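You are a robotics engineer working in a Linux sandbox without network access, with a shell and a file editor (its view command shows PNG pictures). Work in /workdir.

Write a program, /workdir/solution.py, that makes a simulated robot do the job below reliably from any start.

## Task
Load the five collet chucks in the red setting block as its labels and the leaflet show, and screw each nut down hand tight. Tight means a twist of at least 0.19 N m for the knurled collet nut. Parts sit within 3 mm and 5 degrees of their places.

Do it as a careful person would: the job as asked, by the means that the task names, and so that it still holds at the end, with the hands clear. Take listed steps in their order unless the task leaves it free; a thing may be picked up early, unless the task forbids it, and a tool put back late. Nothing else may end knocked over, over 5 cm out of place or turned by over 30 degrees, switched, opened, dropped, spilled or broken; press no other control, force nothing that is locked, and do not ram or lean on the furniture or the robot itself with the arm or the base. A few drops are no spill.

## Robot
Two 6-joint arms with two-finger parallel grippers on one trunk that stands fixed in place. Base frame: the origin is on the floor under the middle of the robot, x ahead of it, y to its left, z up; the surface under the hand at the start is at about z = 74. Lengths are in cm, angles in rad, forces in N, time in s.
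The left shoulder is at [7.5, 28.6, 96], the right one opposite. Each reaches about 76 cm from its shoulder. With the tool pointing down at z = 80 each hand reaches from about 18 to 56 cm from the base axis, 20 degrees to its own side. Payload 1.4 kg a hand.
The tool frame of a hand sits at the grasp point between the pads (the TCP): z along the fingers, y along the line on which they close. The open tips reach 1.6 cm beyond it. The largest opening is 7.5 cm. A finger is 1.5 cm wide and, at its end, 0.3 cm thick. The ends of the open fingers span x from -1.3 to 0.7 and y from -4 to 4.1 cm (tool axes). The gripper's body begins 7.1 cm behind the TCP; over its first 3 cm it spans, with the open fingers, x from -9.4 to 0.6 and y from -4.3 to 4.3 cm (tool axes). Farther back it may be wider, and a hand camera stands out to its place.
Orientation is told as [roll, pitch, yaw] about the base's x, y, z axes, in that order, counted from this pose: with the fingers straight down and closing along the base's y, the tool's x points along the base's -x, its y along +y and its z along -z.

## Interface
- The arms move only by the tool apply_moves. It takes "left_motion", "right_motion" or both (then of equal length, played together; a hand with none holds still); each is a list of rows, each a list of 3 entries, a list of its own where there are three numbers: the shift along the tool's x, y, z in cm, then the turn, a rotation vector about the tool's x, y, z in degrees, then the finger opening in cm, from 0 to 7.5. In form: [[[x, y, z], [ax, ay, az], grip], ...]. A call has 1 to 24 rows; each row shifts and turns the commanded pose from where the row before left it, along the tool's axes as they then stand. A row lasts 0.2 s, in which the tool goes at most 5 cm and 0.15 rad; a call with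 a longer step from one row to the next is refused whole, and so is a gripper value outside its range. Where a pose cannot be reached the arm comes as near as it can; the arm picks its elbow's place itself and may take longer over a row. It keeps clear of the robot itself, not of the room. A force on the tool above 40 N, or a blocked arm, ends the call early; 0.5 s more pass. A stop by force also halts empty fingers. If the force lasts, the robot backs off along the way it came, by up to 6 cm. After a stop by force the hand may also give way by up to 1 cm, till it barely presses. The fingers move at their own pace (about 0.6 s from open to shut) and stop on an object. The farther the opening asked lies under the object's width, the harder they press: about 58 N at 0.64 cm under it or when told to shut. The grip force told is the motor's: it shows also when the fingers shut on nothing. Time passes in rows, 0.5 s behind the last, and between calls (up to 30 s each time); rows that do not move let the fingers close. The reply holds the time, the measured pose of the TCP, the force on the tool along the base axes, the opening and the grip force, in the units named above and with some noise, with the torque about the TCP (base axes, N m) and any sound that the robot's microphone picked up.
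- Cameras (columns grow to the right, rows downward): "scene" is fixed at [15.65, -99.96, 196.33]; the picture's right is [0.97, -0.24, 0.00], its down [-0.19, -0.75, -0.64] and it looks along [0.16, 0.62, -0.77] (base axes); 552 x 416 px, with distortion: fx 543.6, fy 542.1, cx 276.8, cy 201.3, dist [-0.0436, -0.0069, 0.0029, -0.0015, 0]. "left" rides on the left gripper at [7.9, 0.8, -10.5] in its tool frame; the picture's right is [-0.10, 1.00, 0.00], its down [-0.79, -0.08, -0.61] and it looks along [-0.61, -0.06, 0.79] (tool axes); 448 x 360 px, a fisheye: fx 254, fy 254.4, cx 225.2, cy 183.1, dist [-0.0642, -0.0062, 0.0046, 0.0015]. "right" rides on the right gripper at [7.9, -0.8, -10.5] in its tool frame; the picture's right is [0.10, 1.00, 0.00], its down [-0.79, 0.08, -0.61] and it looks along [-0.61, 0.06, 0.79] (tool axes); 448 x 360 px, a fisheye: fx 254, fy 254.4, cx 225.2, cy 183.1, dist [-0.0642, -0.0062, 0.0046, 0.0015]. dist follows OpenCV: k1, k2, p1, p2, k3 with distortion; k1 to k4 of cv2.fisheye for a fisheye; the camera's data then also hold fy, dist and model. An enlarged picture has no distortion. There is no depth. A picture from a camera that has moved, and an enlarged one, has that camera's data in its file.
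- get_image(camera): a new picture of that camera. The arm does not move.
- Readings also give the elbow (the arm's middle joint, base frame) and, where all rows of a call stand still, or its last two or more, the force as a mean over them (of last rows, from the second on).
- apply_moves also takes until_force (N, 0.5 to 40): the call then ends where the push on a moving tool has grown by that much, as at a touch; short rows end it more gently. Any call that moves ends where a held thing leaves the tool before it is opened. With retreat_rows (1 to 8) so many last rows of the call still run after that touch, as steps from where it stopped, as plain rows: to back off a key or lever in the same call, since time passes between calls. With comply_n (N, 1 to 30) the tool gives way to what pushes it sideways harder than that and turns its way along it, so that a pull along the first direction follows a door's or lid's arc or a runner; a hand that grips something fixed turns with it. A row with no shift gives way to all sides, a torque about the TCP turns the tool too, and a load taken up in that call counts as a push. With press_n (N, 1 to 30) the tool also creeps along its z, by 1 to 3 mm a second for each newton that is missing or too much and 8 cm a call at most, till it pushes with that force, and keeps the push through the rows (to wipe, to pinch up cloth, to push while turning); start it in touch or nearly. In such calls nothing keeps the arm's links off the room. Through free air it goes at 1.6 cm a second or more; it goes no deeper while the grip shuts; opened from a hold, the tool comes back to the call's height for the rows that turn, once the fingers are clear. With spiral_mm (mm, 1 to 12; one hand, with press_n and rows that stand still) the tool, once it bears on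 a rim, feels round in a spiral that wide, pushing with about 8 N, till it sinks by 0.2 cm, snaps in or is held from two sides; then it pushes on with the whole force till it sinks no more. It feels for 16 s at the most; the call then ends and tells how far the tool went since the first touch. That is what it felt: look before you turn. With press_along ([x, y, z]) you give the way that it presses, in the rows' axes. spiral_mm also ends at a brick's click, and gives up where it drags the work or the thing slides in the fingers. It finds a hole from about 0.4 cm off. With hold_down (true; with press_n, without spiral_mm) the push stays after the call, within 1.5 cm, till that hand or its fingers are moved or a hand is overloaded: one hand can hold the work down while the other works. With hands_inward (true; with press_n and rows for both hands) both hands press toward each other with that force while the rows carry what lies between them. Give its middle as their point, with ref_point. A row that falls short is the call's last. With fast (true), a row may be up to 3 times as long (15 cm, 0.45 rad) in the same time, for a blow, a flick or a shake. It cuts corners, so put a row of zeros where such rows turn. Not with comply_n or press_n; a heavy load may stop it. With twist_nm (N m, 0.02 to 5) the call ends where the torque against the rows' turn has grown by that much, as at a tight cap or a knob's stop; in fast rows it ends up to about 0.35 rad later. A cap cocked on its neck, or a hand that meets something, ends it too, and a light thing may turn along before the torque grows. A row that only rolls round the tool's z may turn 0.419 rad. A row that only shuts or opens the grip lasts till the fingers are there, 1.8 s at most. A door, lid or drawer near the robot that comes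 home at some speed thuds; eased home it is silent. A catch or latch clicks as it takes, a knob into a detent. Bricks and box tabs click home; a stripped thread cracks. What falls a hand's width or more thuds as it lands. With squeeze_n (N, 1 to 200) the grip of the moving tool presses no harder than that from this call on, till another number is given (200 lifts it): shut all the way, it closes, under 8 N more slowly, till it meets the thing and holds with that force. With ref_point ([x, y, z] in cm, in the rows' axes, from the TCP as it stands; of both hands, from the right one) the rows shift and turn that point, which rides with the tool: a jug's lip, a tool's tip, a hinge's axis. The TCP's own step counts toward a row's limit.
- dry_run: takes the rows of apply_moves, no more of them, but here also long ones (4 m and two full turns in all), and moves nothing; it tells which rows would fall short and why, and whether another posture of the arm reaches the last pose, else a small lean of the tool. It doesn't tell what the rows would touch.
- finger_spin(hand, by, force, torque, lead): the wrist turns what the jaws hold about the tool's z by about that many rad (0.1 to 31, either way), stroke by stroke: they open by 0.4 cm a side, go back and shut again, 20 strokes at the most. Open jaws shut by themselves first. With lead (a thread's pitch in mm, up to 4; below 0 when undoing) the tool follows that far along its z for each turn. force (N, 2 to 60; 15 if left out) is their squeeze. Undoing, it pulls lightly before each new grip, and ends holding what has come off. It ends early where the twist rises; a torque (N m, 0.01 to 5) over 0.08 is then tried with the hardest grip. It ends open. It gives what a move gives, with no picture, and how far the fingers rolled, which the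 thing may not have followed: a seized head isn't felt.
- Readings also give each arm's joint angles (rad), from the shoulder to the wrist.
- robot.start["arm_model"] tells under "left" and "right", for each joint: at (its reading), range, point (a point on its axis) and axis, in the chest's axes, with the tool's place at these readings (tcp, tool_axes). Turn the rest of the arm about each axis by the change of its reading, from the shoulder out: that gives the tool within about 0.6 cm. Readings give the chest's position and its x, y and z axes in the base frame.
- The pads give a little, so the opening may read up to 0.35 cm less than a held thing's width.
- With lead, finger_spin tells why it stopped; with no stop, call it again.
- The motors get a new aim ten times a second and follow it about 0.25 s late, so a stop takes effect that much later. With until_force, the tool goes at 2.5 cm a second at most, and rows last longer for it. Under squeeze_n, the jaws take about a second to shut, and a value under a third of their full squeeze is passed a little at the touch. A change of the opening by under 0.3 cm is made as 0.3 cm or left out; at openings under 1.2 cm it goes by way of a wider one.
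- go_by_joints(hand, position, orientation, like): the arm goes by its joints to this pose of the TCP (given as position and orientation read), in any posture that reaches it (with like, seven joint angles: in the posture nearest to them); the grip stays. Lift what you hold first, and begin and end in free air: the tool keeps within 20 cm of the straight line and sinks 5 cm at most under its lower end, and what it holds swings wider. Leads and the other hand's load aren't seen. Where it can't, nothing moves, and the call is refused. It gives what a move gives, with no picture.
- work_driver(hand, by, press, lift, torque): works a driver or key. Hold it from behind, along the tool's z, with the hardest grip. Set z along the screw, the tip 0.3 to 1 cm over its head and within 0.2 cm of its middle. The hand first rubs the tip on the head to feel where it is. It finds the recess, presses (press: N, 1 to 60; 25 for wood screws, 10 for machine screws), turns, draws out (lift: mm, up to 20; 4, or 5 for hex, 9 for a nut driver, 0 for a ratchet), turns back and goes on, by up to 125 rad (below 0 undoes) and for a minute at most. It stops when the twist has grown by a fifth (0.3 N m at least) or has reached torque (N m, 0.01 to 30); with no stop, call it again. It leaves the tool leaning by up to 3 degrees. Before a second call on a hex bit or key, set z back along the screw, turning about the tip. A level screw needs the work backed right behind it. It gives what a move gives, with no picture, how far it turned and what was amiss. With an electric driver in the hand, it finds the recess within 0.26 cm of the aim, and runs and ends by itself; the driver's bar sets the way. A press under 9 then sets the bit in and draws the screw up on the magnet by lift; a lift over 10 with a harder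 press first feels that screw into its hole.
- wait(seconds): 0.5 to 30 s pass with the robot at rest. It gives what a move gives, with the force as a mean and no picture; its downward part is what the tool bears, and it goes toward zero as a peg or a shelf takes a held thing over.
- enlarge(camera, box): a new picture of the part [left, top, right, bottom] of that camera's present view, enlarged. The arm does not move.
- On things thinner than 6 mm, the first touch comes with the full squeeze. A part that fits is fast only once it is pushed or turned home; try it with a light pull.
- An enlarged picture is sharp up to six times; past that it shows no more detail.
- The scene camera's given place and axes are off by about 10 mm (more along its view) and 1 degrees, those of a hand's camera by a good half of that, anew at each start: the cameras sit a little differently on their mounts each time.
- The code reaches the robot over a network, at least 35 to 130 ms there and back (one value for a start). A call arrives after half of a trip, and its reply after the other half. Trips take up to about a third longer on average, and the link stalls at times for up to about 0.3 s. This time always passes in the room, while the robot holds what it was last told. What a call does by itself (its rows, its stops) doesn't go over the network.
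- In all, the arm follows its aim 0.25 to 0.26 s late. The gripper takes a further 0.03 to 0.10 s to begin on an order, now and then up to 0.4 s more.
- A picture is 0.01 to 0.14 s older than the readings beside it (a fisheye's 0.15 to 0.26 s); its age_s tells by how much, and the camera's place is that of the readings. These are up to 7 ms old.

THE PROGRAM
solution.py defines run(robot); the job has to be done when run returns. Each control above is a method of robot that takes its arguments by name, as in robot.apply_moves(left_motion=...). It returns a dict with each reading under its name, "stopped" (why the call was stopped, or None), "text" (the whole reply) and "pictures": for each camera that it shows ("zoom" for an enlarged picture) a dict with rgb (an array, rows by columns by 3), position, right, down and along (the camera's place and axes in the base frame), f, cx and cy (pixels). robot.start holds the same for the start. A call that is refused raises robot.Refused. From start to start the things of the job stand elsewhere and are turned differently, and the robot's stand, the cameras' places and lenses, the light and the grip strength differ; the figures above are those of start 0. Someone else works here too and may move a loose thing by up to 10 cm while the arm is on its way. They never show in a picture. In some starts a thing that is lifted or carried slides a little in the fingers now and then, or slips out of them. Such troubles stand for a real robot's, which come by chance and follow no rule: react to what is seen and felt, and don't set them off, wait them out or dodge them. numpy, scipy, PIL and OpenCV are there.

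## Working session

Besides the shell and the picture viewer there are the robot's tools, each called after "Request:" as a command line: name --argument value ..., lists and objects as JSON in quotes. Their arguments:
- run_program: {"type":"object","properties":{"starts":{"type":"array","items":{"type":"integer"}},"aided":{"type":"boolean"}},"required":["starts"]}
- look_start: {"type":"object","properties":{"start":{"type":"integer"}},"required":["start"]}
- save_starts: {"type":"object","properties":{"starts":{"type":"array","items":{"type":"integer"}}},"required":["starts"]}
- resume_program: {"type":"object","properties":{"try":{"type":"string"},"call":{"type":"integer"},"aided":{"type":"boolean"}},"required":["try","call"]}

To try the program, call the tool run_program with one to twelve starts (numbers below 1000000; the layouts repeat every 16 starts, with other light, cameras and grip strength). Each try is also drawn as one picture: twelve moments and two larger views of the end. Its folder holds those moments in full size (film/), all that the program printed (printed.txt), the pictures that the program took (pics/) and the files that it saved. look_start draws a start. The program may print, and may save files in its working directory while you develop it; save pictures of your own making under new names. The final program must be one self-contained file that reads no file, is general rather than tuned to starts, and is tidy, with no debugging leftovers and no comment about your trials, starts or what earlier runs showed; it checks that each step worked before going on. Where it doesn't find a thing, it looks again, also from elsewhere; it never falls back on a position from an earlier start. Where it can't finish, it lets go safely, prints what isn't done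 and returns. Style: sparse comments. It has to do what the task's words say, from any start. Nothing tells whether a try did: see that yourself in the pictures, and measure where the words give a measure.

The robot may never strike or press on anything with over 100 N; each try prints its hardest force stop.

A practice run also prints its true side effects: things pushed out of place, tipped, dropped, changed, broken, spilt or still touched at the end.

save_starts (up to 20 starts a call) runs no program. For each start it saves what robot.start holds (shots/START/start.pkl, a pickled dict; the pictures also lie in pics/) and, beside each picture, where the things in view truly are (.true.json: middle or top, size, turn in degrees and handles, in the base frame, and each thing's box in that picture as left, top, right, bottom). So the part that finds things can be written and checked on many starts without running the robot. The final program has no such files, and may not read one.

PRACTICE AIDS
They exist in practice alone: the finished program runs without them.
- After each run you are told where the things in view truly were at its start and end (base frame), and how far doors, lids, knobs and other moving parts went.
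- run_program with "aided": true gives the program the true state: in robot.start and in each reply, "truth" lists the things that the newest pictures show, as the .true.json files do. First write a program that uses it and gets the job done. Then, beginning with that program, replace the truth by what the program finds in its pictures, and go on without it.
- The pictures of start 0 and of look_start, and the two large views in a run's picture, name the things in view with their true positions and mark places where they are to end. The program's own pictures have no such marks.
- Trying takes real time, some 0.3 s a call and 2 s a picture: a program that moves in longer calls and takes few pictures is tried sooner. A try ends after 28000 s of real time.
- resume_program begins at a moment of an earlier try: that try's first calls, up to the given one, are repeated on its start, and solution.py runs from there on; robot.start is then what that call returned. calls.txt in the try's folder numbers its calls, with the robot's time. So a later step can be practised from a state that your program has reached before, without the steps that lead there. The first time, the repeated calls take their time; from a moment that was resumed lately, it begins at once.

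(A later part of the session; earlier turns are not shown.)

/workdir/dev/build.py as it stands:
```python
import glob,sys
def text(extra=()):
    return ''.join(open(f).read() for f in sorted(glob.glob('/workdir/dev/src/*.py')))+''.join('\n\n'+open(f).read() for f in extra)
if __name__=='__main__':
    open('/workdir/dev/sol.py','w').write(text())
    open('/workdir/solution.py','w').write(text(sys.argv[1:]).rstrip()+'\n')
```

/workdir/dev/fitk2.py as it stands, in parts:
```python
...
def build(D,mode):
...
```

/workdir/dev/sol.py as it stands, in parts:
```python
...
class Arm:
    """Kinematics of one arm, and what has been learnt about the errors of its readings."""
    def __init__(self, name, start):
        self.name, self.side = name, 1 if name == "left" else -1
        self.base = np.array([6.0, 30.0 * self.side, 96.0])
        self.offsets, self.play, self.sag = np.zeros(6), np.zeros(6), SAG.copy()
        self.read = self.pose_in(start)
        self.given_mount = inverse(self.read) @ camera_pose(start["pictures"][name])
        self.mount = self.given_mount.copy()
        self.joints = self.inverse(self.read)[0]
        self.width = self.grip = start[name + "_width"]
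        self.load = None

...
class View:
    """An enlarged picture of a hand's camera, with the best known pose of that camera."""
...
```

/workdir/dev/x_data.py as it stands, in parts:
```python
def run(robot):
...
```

Request:
run_program --starts '[0,1,2,3,4,5,6,7,8,9,11,13]'

```text
start 0: the program ran to its end; ended at 86 s after 79 calls; force stops 0; side effects: none; picture: runs/005_start0/film.png
truly, at the start (base frame, cm): collet chuck middle [26.6, 31.9, 75.9], turned -30.0 degrees; red collet middle [63.2, -41.4, 75.8], turned 23.0 degrees; gold twist drill middle [47.3, -37.4, 79.0], turned -86.0 degrees; collet chuck middle [41.9, 37.4, 76.2], turned -117.0 degrees; yellow collet middle [57.3, -30.6, 74.9], turned 61.0 degrees; silver slot drill middle [48.1, -49.3, 78.0], turned -86.0 degrees; collet chuck middle [42.7, 0.8, 76.2], turned -44.0 degrees; green collet middle [56.8, -38.1, 75.8], turned -51.0 degrees; grey reamer middle [47.9, -45.3, 79.6], turned -86.0 degrees; collet chuck middle [28.1, -1.7, 75.9], turned 134.0 degrees; blue collet middle [29.9, -43.1, 75.8], turned -128.0 degrees; black spot drill middle [47.0, -33.4, 78.4], turned -86.0 degrees; collet chuck middle [57.0, 24.5, 75.9], turned 113.0 degrees; white collet middle [39.8, -7.7, 75.8], turned -10.0 degrees; purple end mill middle [47.6, -41.4, 78.5], turned -86.0 degrees; knurled collet nut middle [61.3, -29.7, 75.1], turned -138.0 degrees
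truly, at the end (base frame, cm): collet chuck middle [26.6, 31.9, 75.9], turned -30.0 degrees; red collet middle [63.2, -41.4, 75.8], turned 23.0 degrees; gold twist drill middle [47.3, -37.4, 79.0], turned -86.0 degrees; collet chuck middle [41.9, 37.4, 76.2], turned -117.0 degrees; yellow collet middle [57.3, -30.6, 74.9], turned 61.0 degrees; silver slot drill middle [48.1, -49.3, 78.0], turned -86.0 degrees; collet chuck middle [42.7, 0.8, 76.2], turned -44.0 degrees; green collet middle [56.8, -38.1, 75.8], turned -51.0 degrees; grey reamer middle [47.9, -45.3, 79.6], turned -86.0 degrees; collet chuck middle [28.1, -1.7, 75.9], turned 134.0 degrees; blue collet middle [29.9, -43.1, 75.8], turned -128.0 degrees; black spot drill middle [47.0, -33.4, 78.4], turned -86.0 degrees; collet chuck middle [57.0, 24.5, 75.9], turned 113.0 degrees; white collet middle [39.8, -7.7, 75.8], turned -10.0 degrees; purple end mill middle [47.6, -41.4, 78.5], turned -86.0 degrees; knurled collet nut middle [61.3, -29.7, 75.1], turned -138.0 degrees
survey 40.1 86.28354382514954
real 157.78935527801514 Fri Dec 25 08:58:59 2026

start 1: the program crashed; ended at 0 s after 1 calls; force stops 0; side effects: none; picture: runs/005_start1/film.png
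truly, at the start (base frame, cm): collet chuck middle [40.3, 26.1, 75.9], turned 63.0 degrees; red collet middle [62.5, -8.8, 75.8], turned 78.0 degrees; gold twist drill middle [50.5, -19.2, 79.0], turned -101.0 degrees; collet chuck middle [32.7, 33.1, 81.0], turned -13.0 degrees; yellow collet middle [45.3, -23.6, 75.0], turned -90.0 degrees; silver slot drill middle [48.2, -31.0, 78.0], turned -101.0 degrees; collet chuck middle [26.4, 20.1, 76.2], turned -147.0 degrees; green collet middle [60.6, -3.5, 75.8], turned -149.0 degrees; grey reamer middle [49.0, -27.1, 79.6], turned -101.0 degrees; collet chuck middle [38.2, 59.5, 76.2], turned -86.0 degrees; blue collet middle [34.0, -7.9, 75.8], turned -33.0 degrees; black spot drill middle [51.3, -15.3, 78.4], turned -101.0 degrees; collet chuck middle [52.2, 38.2, 76.2], turned 8.0 degrees; white collet middle [26.6, -18.7, 75.8], turned 159.0 degrees; purple end mill middle [49.8, -23.1, 78.5], turned -101.0 degrees; knurled collet nut middle [37.3, 16.2, 75.1], turned 150.0 degrees
truly, at the end (base frame, cm): collet chuck middle [40.3, 26.1, 75.9], turned 63.0 degrees; red collet middle [62.5, -8.8, 75.8], turned 78.0 degrees; gold twist drill middle [50.5, -19.2, 79.0], turned -101.0 degrees; collet chuck middle [32.7, 33.1, 81.0], turned -13.0 degrees; yellow collet middle [45.3, -23.6, 75.0], turned -90.0 degrees; silver slot drill middle [48.2, -31.0, 78.0], turned -101.0 degrees; collet chuck middle [26.4, 20.1, 76.2], turned -147.0 degrees; green collet middle [60.6, -3.5, 75.8], turned -149.0 degrees; grey reamer middle [49.0, -27.1, 79.6], turned -101.0 degrees; collet chuck middle [38.2, 59.5, 76.2], turned -86.0 degrees; blue collet middle [34.0, -7.9, 75.8], turned -33.0 degrees; black spot drill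 middle [51.3, -15.3, 78.4], turned -101.0 degrees; collet chuck middle [52.2, 38.2, 76.2], turned 8.0 degrees; white collet middle [26.6, -18.7, 75.8], turned 159.0 degrees; purple end mill middle [49.8, -23.1, 78.5], turned -101.0 degrees; knurled collet nut middle [37.3, 16.2, 75.1], turned 150.0 degrees
Traceback (most recent call last):
  File "solution.py", line 375, in run
    b.drive({R:[own_side(R,PARK)]})
    ~~~~~~~^^^^^^^^^^^^^^^^^^^^^^^^
  File "solution.py", line 312, in drive
    reply = self.robot.apply_moves(**{arm.name + "_motion": rows[arm][part] for arm in rows}, **options)
Refused: 7.51 is not a number from 0 to 7.5

start 2: the program crashed; ended at 0 s after 1 calls; force stops 0; side effects: none; picture: runs/005_start2/film.png
truly, at the start (base frame, cm): collet chuck middle [32.7, 13.2, 75.9], turned 29.0 degrees; red collet middle [40.0, -41.4, 75.8], turned 147.0 degrees; gold twist drill middle [55.1, -32.9, 79.0], turned -96.0 degrees; collet chuck middle [53.9, 46.0, 76.2], turned -139.0 degrees; yellow collet middle [41.2, -9.5, 75.8], turned 38.0 degrees; silver slot drill middle [53.9, -44.8, 78.0], turned -96.0 degrees; collet chuck middle [38.2, -0.7, 76.2], turned 51.0 degrees; green collet middle [58.1, -23.4, 75.8], turned -38.0 degrees; grey reamer middle [54.3, -40.8, 79.6], turned -96.0 degrees; collet chuck middle [57.8, 27.8, 76.2], turned 80.0 degrees; blue collet middle [35.3, -36.8, 75.8], turned 50.0 degrees; black spot drill middle [55.5, -28.9, 78.4], turned -96.0 degrees; collet chuck middle [43.9, 17.7, 76.0], turned -70.0 degrees; white collet middle [68.7, -32.0, 75.8], turned -135.0 degrees; purple end mill middle [54.7, -36.9, 78.5], turned -96.0 degrees; knurled collet nut middle [70.6, -8.8, 75.1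], turned -5.0 degrees
truly, at the end (base frame, cm): collet chuck middle [32.7, 13.2, 75.9], turned 29.0 degrees; red collet middle [40.0, -41.4, 75.8], turned 147.0 degrees; gold twist drill middle [55.1, -32.9, 79.0], turned -96.0 degrees; collet chuck middle [53.9, 46.0, 76.2], turned -139.0 degrees; yellow collet middle [41.2, -9.5, 75.8], turned 38.0 degrees; silver slot drill middle [53.9, -44.8, 78.0], turned -96.0 degrees; collet chuck middle [38.2, -0.7, 76.2], turned 51.0 degrees; green collet middle [58.1, -23.4, 75.8], turned -38.0 degrees; grey reamer middle [54.3, -40.8, 79.6], turned -96.0 degrees; collet chuck middle [57.8, 27.8, 76.2], turned 80.0 degrees; blue collet middle [35.3, -36.8, 75.8], turned 50.0 degrees; black spot drill middle [55.5, -28.9, 78.4], turned -96.0 degrees; collet chuck middle [43.9, 17.7, 76.0], turned -70.0 degrees; white collet middle [68.7, -32.0, 75.8], turned -135.0 degrees; purple end mill middle [54.7, -36.9, 78.5], turned -96.0 degrees; knurled collet nut middle [70.6, -8.8, 75.1], turned -5.0 degrees
Traceback (most recent call last):
  File "solution.py", line 375, in run
    b.drive({R:[own_side(R,PARK)]})
    ~~~~~~~^^^^^^^^^^^^^^^^^^^^^^^^
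  File "solution.py", line 312, in drive
    reply = self.robot.apply_moves(**{arm.name + "_motion": rows[arm][part] for arm in rows}, **options)
Refused: 7.51 is not a number from 0 to 7.5

start 3: the program crashed; ended at 0 s after 1 calls; force stops 0; side effects: none; picture: runs/005_start3/film.png
truly, at the start (base frame, cm): collet chuck middle [26.7, 31.7, 76.0], turned -135.0 degrees; red collet middle [38.2, -12.6, 75.8], turned -85.0 degrees; gold twist drill middle [49.3, -35.2, 79.0], turned -83.0 degrees; collet chuck middle [52.7, 25.1, 76.2], turned -159.0 degrees; yellow collet middle [51.0, -60.1, 75.8], turned -54.0 degrees; silver slot drill middle [50.8, -47.1, 78.0], turned -83.0 degrees; collet chuck middle [45.0, 8.5, 76.2], turned 1.0 degrees; green collet middle [33.0, -45.8, 75.8], turned 70.0 degrees; grey reamer middle [50.3, -43.1, 79.6], turned -83.0 degrees; collet chuck middle [49.8, 42.7, 76.0], turned 80.0 degrees; blue collet middle [43.5, -10.2, 75.8], turned 174.0 degrees; black spot drill middle [48.8, -31.2, 78.4], turned -83.0 degrees; collet chuck middle [39.0, -2.8, 76.2], turned 90.0 degrees; white collet middle [28.1, -38.9, 75.8], turned -102.0 degrees; purple end mill middle [49.8, -39.2, 78.5], turned -83.0 degrees; knurled collet nut middle [38.1, 1.6, 75.1], turned 79.0 degrees
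truly, at the end (base frame, cm): collet chuck middle [26.7, 31.7, 76.0], turned -135.0 degrees; red collet middle [38.2, -12.6, 75.8], turned -85.0 degrees; gold twist drill middle [49.3, -35.2, 79.0], turned -83.0 degrees; collet chuck middle [52.7, 25.1, 76.2], turned -159.0 degrees; yellow collet middle [51.0, -60.1, 75.8], turned -54.0 degrees; silver slot drill middle [50.8, -47.1, 78.0], turned -83.0 degrees; collet chuck middle [45.0, 8.5, 76.2], turned 1.0 degrees; green collet middle [33.0, -45.8, 75.8], turned 70.0 degrees; grey reamer middle [50.3, -43.1, 79.6], turned -83.0 degrees; collet chuck middle [49.8, 42.7, 76.0], turned 80.0 degrees; blue collet middle [43.5, -10.2, 75.8], turned 174.0 degrees; black spot drill middle [48.8, -31.2, 78.4], turned -83.0 degrees; collet chuck middle [39.0, -2.8, 76.2], turned 90.0 degrees; white collet middle [28.1, -38.9, 75.8], turned -102.0 degrees; purple end mill middle [49.8, -39.2, 78.5], turned -83.0 degrees; knurled collet nut middle [38.1, 1.6, 75.1], turned 79.0 degrees
Traceback (most recent call last):
  File "solution.py", line 375, in run
    b.drive({R:[own_side(R,PARK)]})
    ~~~~~~~^^^^^^^^^^^^^^^^^^^^^^^^
  File "solution.py", line 312, in drive
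    reply = self.robot.apply_moves(**{arm.name + "_motion": rows[arm][part] for arm in rows}, **options)
Refused: 7.51 is not a number from 0 to 7.5

start 4: the program ran to its end; ended at 85 s after 79 calls; force stops 0; side effects: none; picture: runs/005_start4/film.png
truly, at the start (base frame, cm): collet chuck middle [50.5, 54.7, 76.0], turned 12.0 degrees; red collet middle [33.5, -15.0, 75.8], turned -39.0 degrees; gold twist drill middle [52.6, -30.2, 79.0], turned -86.0 degrees; collet chuck middle [55.6, 50.2, 76.3], turned 97.0 degrees; yellow collet middle [41.7, -0.6, 75.8], turned -102.0 degrees; silver slot drill middle [53.4, -42.2, 78.0], turned -86.0 degrees; collet chuck middle [50.2, 23.5, 76.2], turned 17.0 degrees; green collet middle [47.2, -0.5, 75.8], turned -164.0 degrees; grey reamer middle [53.2, -38.2, 79.6], turned -86.0 degrees; collet chuck middle [64.3, 30.3, 76.2], turned 33.0 degrees; blue collet middle [35.0, -20.7, 75.8], turned -1.0 degrees; black spot drill middle [52.3, -26.2, 78.4], turned -86.0 degrees; collet chuck middle [46.3, 10.4, 75.9], turned -55.0 degrees; white collet middle [58.4, -52.2, 75.8], turned -146.0 degrees; purple end mill middle [52.9, -34.2, 78.5], turned -86.0 degrees; knurled collet nut middle [42.4, -10.6, 75.1], turned 83.0 degrees
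truly, at the end (base frame, cm): collet chuck middle [50.5, 54.7, 76.0], turned 12.0 degrees; red collet middle [33.5, -15.0, 75.8], turned -39.0 degrees; gold twist drill middle [52.6, -30.2, 79.0], turned -86.0 degrees; collet chuck middle [55.6, 50.2, 76.3], turned 97.0 degrees; yellow collet middle [41.7, -0.6, 75.8], turned -102.0 degrees; silver slot drill middle [53.4, -42.2, 78.0], turned -86.0 degrees; collet chuck middle [50.2, 23.5, 76.2], turned 17.0 degrees; green collet middle [47.2, -0.5, 75.8], turned -164.0 degrees; grey reamer middle [53.2, -38.2, 79.6], turned -86.0 degrees; collet chuck middle [64.3, 30.3, 76.2], turned 33.0 degrees; blue collet middle [35.0, -20.7, 75.8], turned -1.0 degrees; black spot drill middle [52.3, -26.2, 78.4], turned -86.0 degrees; collet chuck middle [46.3, 10.4, 75.9], turned -55.0 degrees; white collet middle [58.4, -52.2, 75.8], turned -146.0 degrees; purple end mill middle [52.9, -34.2, 78.5], turned -86.0 degrees; knurled collet nut middle [42.4, -10.6, 75.1], turned 83.0 degrees
survey 40.1 84.18475222587585
real 157.28454566001892 Fri Dec 25 08:58:55 2026

start 5: the program crashed; ended at 0 s after 1 calls; force stops 0; side effects: none; picture: runs/005_start5/film.png
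truly, at the start (base frame, cm): collet chuck middle [53.8, 40.3, 75.9], turned -64.0 degrees; red collet middle [64.3, -0.5, 75.8], turned 102.0 degrees; gold twist drill middle [64.3, -25.1, 79.0], turned -103.0 degrees; collet chuck middle [38.2, 5.3, 76.2], turned 57.0 degrees; yellow collet middle [34.7, -31.6, 75.8], turned -101.0 degrees; silver slot drill middle [61.6, -36.8, 78.0], turned -103.0 degrees; collet chuck middle [63.3, 32.7, 76.2], turned 154.0 degrees; green collet middle [37.1, -14.1, 75.8], turned 124.0 degrees; grey reamer middle [62.5, -32.9, 79.6], turned -103.0 degrees; collet chuck middle [50.0, 8.3, 76.2], turned -10.0 degrees; blue collet middle [41.7, -22.2, 75.0], turned -90.0 degrees; black spot drill middle [65.2, -21.2, 78.4], turned -103.0 degrees; collet chuck middle [36.5, 16.6, 75.9], turned -75.0 degrees; white collet middle [46.8, 2.0, 75.8], turned -75.0 degrees; purple end mill middle [63.4, -29.0, 78.5], turned -103.0 degrees; knurled collet nut middle [43.6, -5.7, 75.1], turned -163.0 degrees
truly, at the end (base frame, cm): collet chuck middle [53.8, 40.3, 75.9], turned -64.0 degrees; red collet middle [64.3, -0.5, 75.8], turned 102.0 degrees; gold twist drill middle [64.3, -25.1, 79.0], turned -103.0 degrees; collet chuck middle [38.2, 5.3, 76.2], turned 57.0 degrees; yellow collet middle [34.7, -31.6, 75.8], turned -101.0 degrees; silver slot drill middle [61.6, -36.8, 78.0], turned -103.0 degrees; collet chuck middle [63.3, 32.7, 76.2], turned 154.0 degrees; green collet middle [37.1, -14.1, 75.8], turned 124.0 degrees; grey reamer middle [62.5, -32.9, 79.6], turned -103.0 degrees; collet chuck middle [50.0, 8.3, 76.2], turned -10.0 degrees; blue collet middle [41.7, -22.2, 75.0], turned -90.0 degrees; black spot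 drill middle [65.2, -21.2, 78.4], turned -103.0 degrees; collet chuck middle [36.5, 16.6, 75.9], turned -75.0 degrees; white collet middle [46.8, 2.0, 75.8], turned -75.0 degrees; purple end mill middle [63.4, -29.0, 78.5], turned -103.0 degrees; knurled collet nut middle [43.6, -5.7, 75.1], turned -163.0 degrees
Traceback (most recent call last):
  File "solution.py", line 375, in run
    b.drive({R:[own_side(R,PARK)]})
    ~~~~~~~^^^^^^^^^^^^^^^^^^^^^^^^
  File "solution.py", line 312, in drive
    reply = self.robot.apply_moves(**{arm.name + "_motion": rows[arm][part] for arm in rows}, **options)
Refused: 7.51 is not a number from 0 to 7.5

start 6: the program ran to its end; ended at 79 s after 79 calls; force stops 0; side effects: none; picture: runs/005_start6/film.png
truly, at the start (base frame, cm): collet chuck middle [31.2, 50.4, 75.9], turned -178.0 degrees; red collet middle [51.0, -6.4, 75.8], turned -78.0 degrees; gold twist drill middle [54.6, -32.2, 79.0], turned -89.0 degrees; collet chuck middle [52.6, 15.6, 76.2], turned 162.0 degrees; yellow collet middle [41.6, -53.8, 75.8], turned 36.0 degrees; silver slot drill middle [54.7, -44.2, 78.0], turned -89.0 degrees; collet chuck middle [33.8, -13.9, 76.2], turned -76.0 degrees; grey reamer middle [54.7, -40.2, 79.6], turned -89.0 degrees; collet chuck middle [39.2, 8.1, 76.0], turned -15.0 degrees; blue collet middle [48.5, -34.0, 74.9], turned -92.0 degrees; black spot drill middle [54.6, -28.2, 78.4], turned -89.0 degrees; collet chuck middle [56.9, 30.2, 76.2], turned -128.0 degrees; white collet middle [44.9, -4.4, 75.8], turned 2.0 degrees; purple end mill middle [54.6, -36.2, 78.5], turned -89.0 degrees; knurled collet nut middle [37.4, -32.5, 75.1], turned 3.0 degrees; knurled collet nut middle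 [36.4, -1.8, 75.1], turned -103.0 degrees
truly, at the end (base frame, cm): collet chuck middle [31.2, 50.4, 75.9], turned -178.0 degrees; red collet middle [51.0, -6.4, 75.8], turned -78.0 degrees; gold twist drill middle [54.6, -32.2, 79.0], turned -89.0 degrees; collet chuck middle [52.6, 15.6, 76.2], turned 162.0 degrees; yellow collet middle [41.6, -53.8, 75.8], turned 36.0 degrees; silver slot drill middle [54.7, -44.2, 78.0], turned -89.0 degrees; collet chuck middle [33.8, -13.9, 76.2], turned -76.0 degrees; green collet middle [61.5, -29.8, 75.8], turned -173.0 degrees; grey reamer middle [54.7, -40.2, 79.6], turned -89.0 degrees; collet chuck middle [39.2, 8.1, 76.0], turned -15.0 degrees; blue collet middle [48.5, -34.0, 74.9], turned -92.0 degrees; black spot drill middle [54.6, -28.2, 78.4], turned -89.0 degrees; collet chuck middle [56.9, 30.2, 76.2], turned -128.0 degrees; white collet middle [44.9, -4.4, 75.8], turned 2.0 degrees; purple end mill middle [54.6, -36.2, 78.5], turned -89.0 degrees; knurled collet nut middle [37.4, -32.5, 75.1], turned 3.0 degrees
survey 37.9 77.88008904457092
real 165.7084891796112 Fri Dec 25 08:57:41 2026

start 7: the program ran to its end; ended at 79 s after 79 calls; force stops 0; side effects: none; picture: runs/005_start7/film.png
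truly, at the start (base frame, cm): collet chuck middle [42.6, 39.0, 75.9], turned 90.0 degrees; red collet middle [73.0, -28.4, 75.8], turned 175.0 degrees; gold twist drill middle [53.9, -34.9, 79.0], turned -92.0 degrees; collet chuck middle [45.5, 12.4, 75.9], turned -85.0 degrees; yellow collet middle [34.2, -31.6, 75.8], turned -9.0 degrees; silver slot drill middle [53.6, -46.9, 78.0], turned -92.0 degrees; collet chuck middle [42.8, 1.6, 76.2], turned 63.0 degrees; green collet middle [42.2, -9.4, 75.8], turned 133.0 degrees; grey reamer middle [53.7, -42.9, 79.6], turned -92.0 degrees; collet chuck middle [61.1, 20.1, 76.2], turned 27.0 degrees; blue collet middle [48.2, -55.3, 75.8], turned 2.0 degrees; black spot drill middle [54.0, -30.9, 78.4], turned -92.0 degrees; collet chuck middle [37.8, 10.1, 75.9], turned -122.0 degrees; white collet middle [46.9, -45.6, 76.6], turned 115.0 degrees; purple end mill middle [53.8, -38.9, 78.5], turned -92.0 degrees; knurled collet nut middle [43.5, -19.0, 75.1], turned 136.0 degrees
truly, at the end (base frame, cm): collet chuck middle [42.6, 39.0, 75.9], turned 90.0 degrees; red collet middle [73.0, -28.4, 75.8], turned 175.0 degrees; gold twist drill middle [53.9, -34.9, 79.0], turned -92.0 degrees; collet chuck middle [45.5, 12.4, 75.9], turned -85.0 degrees; yellow collet middle [34.2, -31.6, 75.8], turned -9.0 degrees; silver slot drill middle [53.6, -46.9, 78.0], turned -92.0 degrees; collet chuck middle [42.8, 1.6, 76.2], turned 63.0 degrees; green collet middle [42.2, -9.4, 75.8], turned 133.0 degrees; grey reamer middle [53.7, -42.9, 79.6], turned -92.0 degrees; collet chuck middle [61.1, 20.1, 76.2], turned 27.0 degrees; blue collet middle [48.2, -55.3, 75.8], turned 2.0 degrees; black spot drill middle [54.0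, -30.9, 78.4], turned -92.0 degrees; collet chuck middle [37.8, 10.1, 75.9], turned -122.0 degrees; white collet middle [46.9, -45.6, 76.6], turned 115.0 degrees; purple end mill middle [53.8, -38.9, 78.5], turned -92.0 degrees; knurled collet nut middle [43.5, -19.0, 75.1], turned 136.0 degrees
survey 37.8 77.97832226753235
real 166.3073492050171 Fri Dec 25 08:57:41 2026

start 8: the program ran to its end; ended at 81 s after 79 calls; force stops 0; side effects: none; picture: runs/005_start8/film.png
truly, at the start (base frame, cm): collet chuck middle [31.1, 41.1, 75.9], turned 15.0 degrees; red collet middle [50.1, -4.7, 74.9], turned 58.0 degrees; gold twist drill middle [56.8, -21.7, 79.0], turned -65.0 degrees; collet chuck middle [38.1, 20.7, 76.3], turned -58.0 degrees; yellow collet middle [42.8, 2.3, 75.8], turned 56.0 degrees; silver slot drill middle [61.7, -32.6, 78.0], turned -65.0 degrees; collet chuck middle [59.4, 31.5, 76.2], turned 94.0 degrees; green collet middle [45.9, -3.9, 75.8], turned -157.0 degrees; grey reamer middle [60.1, -29.0, 79.6], turned -65.0 degrees; collet chuck middle [62.0, 51.3, 75.9], turned 6.0 degrees; blue collet middle [45.2, -39.6, 75.8], turned -101.0 degrees; black spot drill middle [55.1, -18.1, 78.4], turned -65.0 degrees; collet chuck middle [54.8, 40.6, 75.9], turned -43.0 degrees; white collet middle [47.1, 1.1, 75.8], turned -168.0 degrees; purple end mill middle [58.4, -25.4, 78.5], turned -65.0 degrees; knurled collet nut middle [43.4, 24.0, 75.1], turned 79.0 degrees
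truly, at the end (base frame, cm): collet chuck middle [31.1, 41.1, 75.9], turned 15.0 degrees; red collet middle [50.1, -4.7, 74.9], turned 58.0 degrees; gold twist drill middle [56.8, -21.7, 79.0], turned -65.0 degrees; collet chuck middle [38.1, 20.7, 76.3], turned -58.0 degrees; yellow collet middle [42.8, 2.3, 75.8], turned 56.0 degrees; silver slot drill middle [61.7, -32.6, 78.0], turned -65.0 degrees; collet chuck middle [59.4, 31.5, 76.2], turned 94.0 degrees; green collet middle [45.9, -3.9, 75.8], turned -157.0 degrees; grey reamer middle [60.1, -29.0, 79.6], turned -65.0 degrees; collet chuck middle [62.0, 51.3, 75.9], turned 6.0 degrees; blue collet middle [45.2, -39.6, 75.8], turned -101.0 degrees; black spot drill middle [55.1, -18.1, 78.4], turned -65.0 degrees; collet chuck middle [54.8, 40.6, 75.9], turned -43.0 degrees; white collet middle [47.1, 1.1, 75.8], turned -168.0 degrees; purple end mill middle [58.4, -25.4, 78.5], turned -65.0 degrees; knurled collet nut middle [43.4, 24.0, 75.1], turned 79.0 degrees
survey 38.3 80.83149671554565
real 157.8041398525238 Fri Dec 25 08:58:18 2026

start 9: the program ran to its end; ended at 84 s after 79 calls; force stops 0; side effects: none; picture: runs/005_start9/film.png
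truly, at the start (base frame, cm): collet chuck middle [44.0, 7.3, 75.9], turned -42.0 degrees; red collet middle [54.1, -22.6, 76.8], turned 28.0 degrees; gold twist drill middle [57.7, -33.0, 79.0], turned -82.0 degrees; collet chuck middle [32.9, 9.5, 76.2], turned 56.0 degrees; yellow collet middle [36.4, -27.7, 75.8], turned 126.0 degrees; silver slot drill middle [59.3, -44.9, 78.0], turned -82.0 degrees; collet chuck middle [47.5, -15.2, 76.2], turned 166.0 degrees; green collet middle [36.3, -5.5, 75.8], turned -54.0 degrees; grey reamer middle [58.8, -40.9, 79.6], turned -82.0 degrees; collet chuck middle [50.1, 17.1, 76.0], turned 11.0 degrees; blue collet middle [56.8, -51.9, 75.8], turned 70.0 degrees; black spot drill middle [57.1, -29.0, 78.4], turned -82.0 degrees; collet chuck middle [42.3, 0.1, 76.3], turned 134.0 degrees; white collet middle [33.3, -9.6, 75.8], turned 7.0 degrees; purple end mill middle [58.2, -36.9, 78.5], turned -82.0 degrees; knurled collet nut middle [65.7, -23.4, 75.1], turned -111.0 degrees
truly, at the end (base frame, cm): collet chuck middle [44.0, 7.3, 75.9], turned -42.0 degrees; red collet middle [54.1, -22.6, 76.8], turned 28.0 degrees; gold twist drill middle [57.7, -33.0, 79.0], turned -82.0 degrees; collet chuck middle [32.9, 9.5, 76.2], turned 56.0 degrees; yellow collet middle [36.4, -27.7, 75.8], turned 126.0 degrees; silver slot drill middle [59.3, -44.9, 78.0], turned -82.0 degrees; collet chuck middle [47.5, -15.2, 76.2], turned 166.0 degrees; green collet middle [36.3, -5.5, 75.8], turned -54.0 degrees; grey reamer middle [58.8, -40.9, 79.6], turned -82.0 degrees; collet chuck middle [50.1, 17.1, 76.0], turned 11.0 degrees; blue collet middle [56.8, -51.9, 75.8], turned 70.0 degrees; black spot drill middle [57.1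, -29.0, 78.4], turned -82.0 degrees; collet chuck middle [42.3, 0.1, 76.3], turned 134.0 degrees; white collet middle [33.3, -9.6, 75.8], turned 7.0 degrees; purple end mill middle [58.2, -36.9, 78.5], turned -82.0 degrees; knurled collet nut middle [65.7, -23.4, 75.1], turned -111.0 degrees
survey 39.8 89.38521552085876
real 159.98486042022705 Fri Dec 25 08:59:03 2026

start 11: the program ran to its end; ended at 80 s after 79 calls; force stops 0; side effects: none; picture: runs/005_start11/film.png
truly, at the start (base frame, cm): collet chuck middle [34.5, 40.5, 75.9], turned 124.0 degrees; red collet middle [16.3, -53.4, 75.8], turned 113.0 degrees; gold twist drill middle [37.2, -41.2, 79.0], turned -85.0 degrees; collet chuck middle [42.9, 24.4, 76.2], turned -78.0 degrees; yellow collet middle [45.5, -39.4, 75.8], turned -18.0 degrees; silver slot drill middle [38.3, -53.2, 78.0], turned -85.0 degrees; collet chuck middle [41.9, 11.9, 76.2], turned 147.0 degrees; green collet middle [24.3, -20.9, 75.8], turned -153.0 degrees; grey reamer middle [38.0, -49.2, 79.6], turned -85.0 degrees; collet chuck middle [25.3, 4.1, 75.9], turned 77.0 degrees; blue collet middle [47.9, -25.4, 74.9], turned -92.0 degrees; black spot drill middle [36.8, -37.3, 78.4], turned -85.0 degrees; collet chuck middle [34.8, 12.4, 76.2], turned -163.0 degrees; white collet middle [39.2, -32.5, 74.9], turned 178.0 degrees; purple end mill middle [37.6, -45.2, 78.5], turned -85.0 degrees; knurled collet nut middle [33.0, -9.1, 75.1], turned -64.0 degrees
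truly, at the end (base frame, cm): collet chuck middle [34.5, 40.5, 75.9], turned 124.0 degrees; red collet middle [16.3, -53.4, 75.8], turned 113.0 degrees; gold twist drill middle [37.2, -41.2, 79.0], turned -85.0 degrees; collet chuck middle [42.9, 24.4, 76.2], turned -78.0 degrees; yellow collet middle [45.5, -39.4, 75.8], turned -18.0 degrees; silver slot drill middle [38.3, -53.2, 78.0], turned -85.0 degrees; collet chuck middle [41.9, 11.9, 76.2], turned 147.0 degrees; green collet middle [24.3, -20.9, 75.8], turned -153.0 degrees; grey reamer middle [38.0, -49.2, 79.6], turned -85.0 degrees; collet chuck middle [25.3, 4.1, 75.9], turned 77.0 degrees; blue collet middle [47.9, -25.4, 74.9], turned -92.0 degrees; black spot drill middle [36.8, -37.3, 78.4], turned -85.0 degrees; collet chuck middle [34.8, 12.4, 76.2], turned -163.0 degrees; white collet middle [39.2, -32.5, 74.9], turned 178.0 degrees; purple end mill middle [37.6, -45.2, 78.5], turned -85.0 degrees; knurled collet nut middle [33.0, -9.1, 75.1], turned -64.0 degrees
survey 38.1 71.58214378356934
real 159.01482486724854 Fri Dec 25 08:57:41 2026

start 13: the program ran to its end; ended at 83 s after 79 calls; force stops 0; side effects: none; picture: runs/005_start13/film.png
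truly, at the start (base frame, cm): collet chuck middle [49.4, 27.6, 76.2], turned -105.0 degrees; red collet middle [61.7, -26.8, 75.8], turned -175.0 degrees; gold twist drill middle [49.2, -30.7, 79.0], turned -86.0 degrees; collet chuck middle [32.6, -2.7, 75.9], turned 76.0 degrees; silver slot drill middle [50.1, -42.7, 78.0], turned -86.0 degrees; collet chuck middle [33.6, 11.4, 76.2], turned -3.0 degrees; green collet middle [39.5, 5.1, 75.8], turned -19.0 degrees; grey reamer middle [49.8, -38.7, 79.6], turned -86.0 degrees; collet chuck middle [45.0, 4.2, 76.2], turned -176.0 degrees; blue collet middle [39.2, -45.9, 75.8], turned -148.0 degrees; black spot drill middle [48.9, -26.7, 78.4], turned -86.0 degrees; collet chuck middle [51.6, 36.1, 75.9], turned -173.0 degrees; white collet middle [56.3, -26.0, 75.8], turned 103.0 degrees; purple end mill middle [49.5, -34.7, 78.5], turned -86.0 degrees; knurled collet nut middle [42.1, -6.2, 75.1], turned -1.0 degrees; knurled collet nut middle [27.1, 6.1, 75.1], turned -50.0 degrees
truly, at the end (base frame, cm): collet chuck middle [49.4, 27.6, 76.2], turned -105.0 degrees; red collet middle [61.7, -26.8, 75.8], turned -175.0 degrees; gold twist drill middle [49.2, -30.7, 79.0], turned -86.0 degrees; collet chuck middle [32.6, -2.7, 75.9], turned 76.0 degrees; yellow collet middle [59.5, -19.4, 75.8], turned 34.0 degrees; silver slot drill middle [50.1, -42.7, 78.0], turned -86.0 degrees; collet chuck middle [33.6, 11.4, 76.2], turned -3.0 degrees; green collet middle [39.5, 5.1, 75.8], turned -19.0 degrees; grey reamer middle [49.8, -38.7, 79.6], turned -86.0 degrees; collet chuck middle [45.0, 4.2, 76.2], turned -176.0 degrees; blue collet middle [39.2, -45.9, 75.8], turned -148.0 degrees; black spot drill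 middle [48.9, -26.7, 78.4], turned -86.0 degrees; collet chuck middle [51.6, 36.1, 75.9], turned -173.0 degrees; white collet middle [56.3, -26.0, 75.8], turned 103.0 degrees; purple end mill middle [49.5, -34.7, 78.5], turned -86.0 degrees; knurled collet nut middle [42.1, -6.2, 75.1], turned -1.0 degrees
survey 39.3 85.28063917160034
real 164.79341506958008 Fri Dec 25 08:58:16 2026
```

```bash
cd /workdir/dev && sed -i 's/self.width = self.grip = start\[name + "_width"\]/self.width, self.grip = start[name + "_width"], 7.5/' src/10_arm.py && python3 build.py x_data.py && cat > util.py <<'EOF'
import pickle,json,glob,os
os.environ['OMP_NUM_THREADS']='1';os.environ['OPENBLAS_NUM_THREADS']='1'
from sol import *
np.set_printoptions(precision=2,suppress=True,linewidth=200)
def load(run):
    s=int(run.split('start')[1]);st=pickle.load(open(f'/workdir/shots/{s%16}/start.pkl','rb'))
    arms={h:Arm(h,st) for h in('left','right')};V=[]
    for e in pickle.load(open(run+'/log.pkl','rb')):
        a=arms[e['h']];a.play=e['play'];a.width=e['width'];v=View(e['pic'],a);v.tag=e['tag'];v.all=e['joints'];V.append(v)
    return list(arms.values()),V
def truth(s):
    th={}
    for f in glob.glob(f'/workdir/shots/{s%16}/pics/*.true.json'):
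        for t in json.load(open(f))['things']: th[(t['name'],tuple(t['centre']))]=t
    return list(th.values())
def mont(ims,cols,out='/tmp/a.png',scale=1):
    H=max(i.shape[0] for i in ims);W=max(i.shape[1] for i in ims);rows=-(-len(ims)//cols);m=np.zeros((rows*H,cols*W,3),np.uint8)
    for k,i in enumerate(ims):
        if i.ndim==2:i=np.dstack([i]*3)
        m[k//cols*H:k//cols*H+i.shape[0],k%cols*W:k%cols*W+i.shape[1]]=i
    if scale!=1:m=cv2.resize(m,None,fx=scale,fy=scale,interpolation=cv2.INTER_AREA if scale<1 else cv2.INTER_CUBIC)
    cv2.imwrite(out,m[:,:,::-1])
EOF
python3 - <<'EOF'
from util import *
arms,V=load('../runs/005_start13')
mont([v.rgb for v in V if v.tag=='survey'],6,scale=0.6)
mont([v.rgb for v in V if v.tag=='finger' and v.arm.name=='left'],4,'/tmp/b.png',0.8)
print([(v.f,v.centre) for v in V[:1]])
EOF
```

```text
[(232.0, array([223.8, 335.3]))]
```

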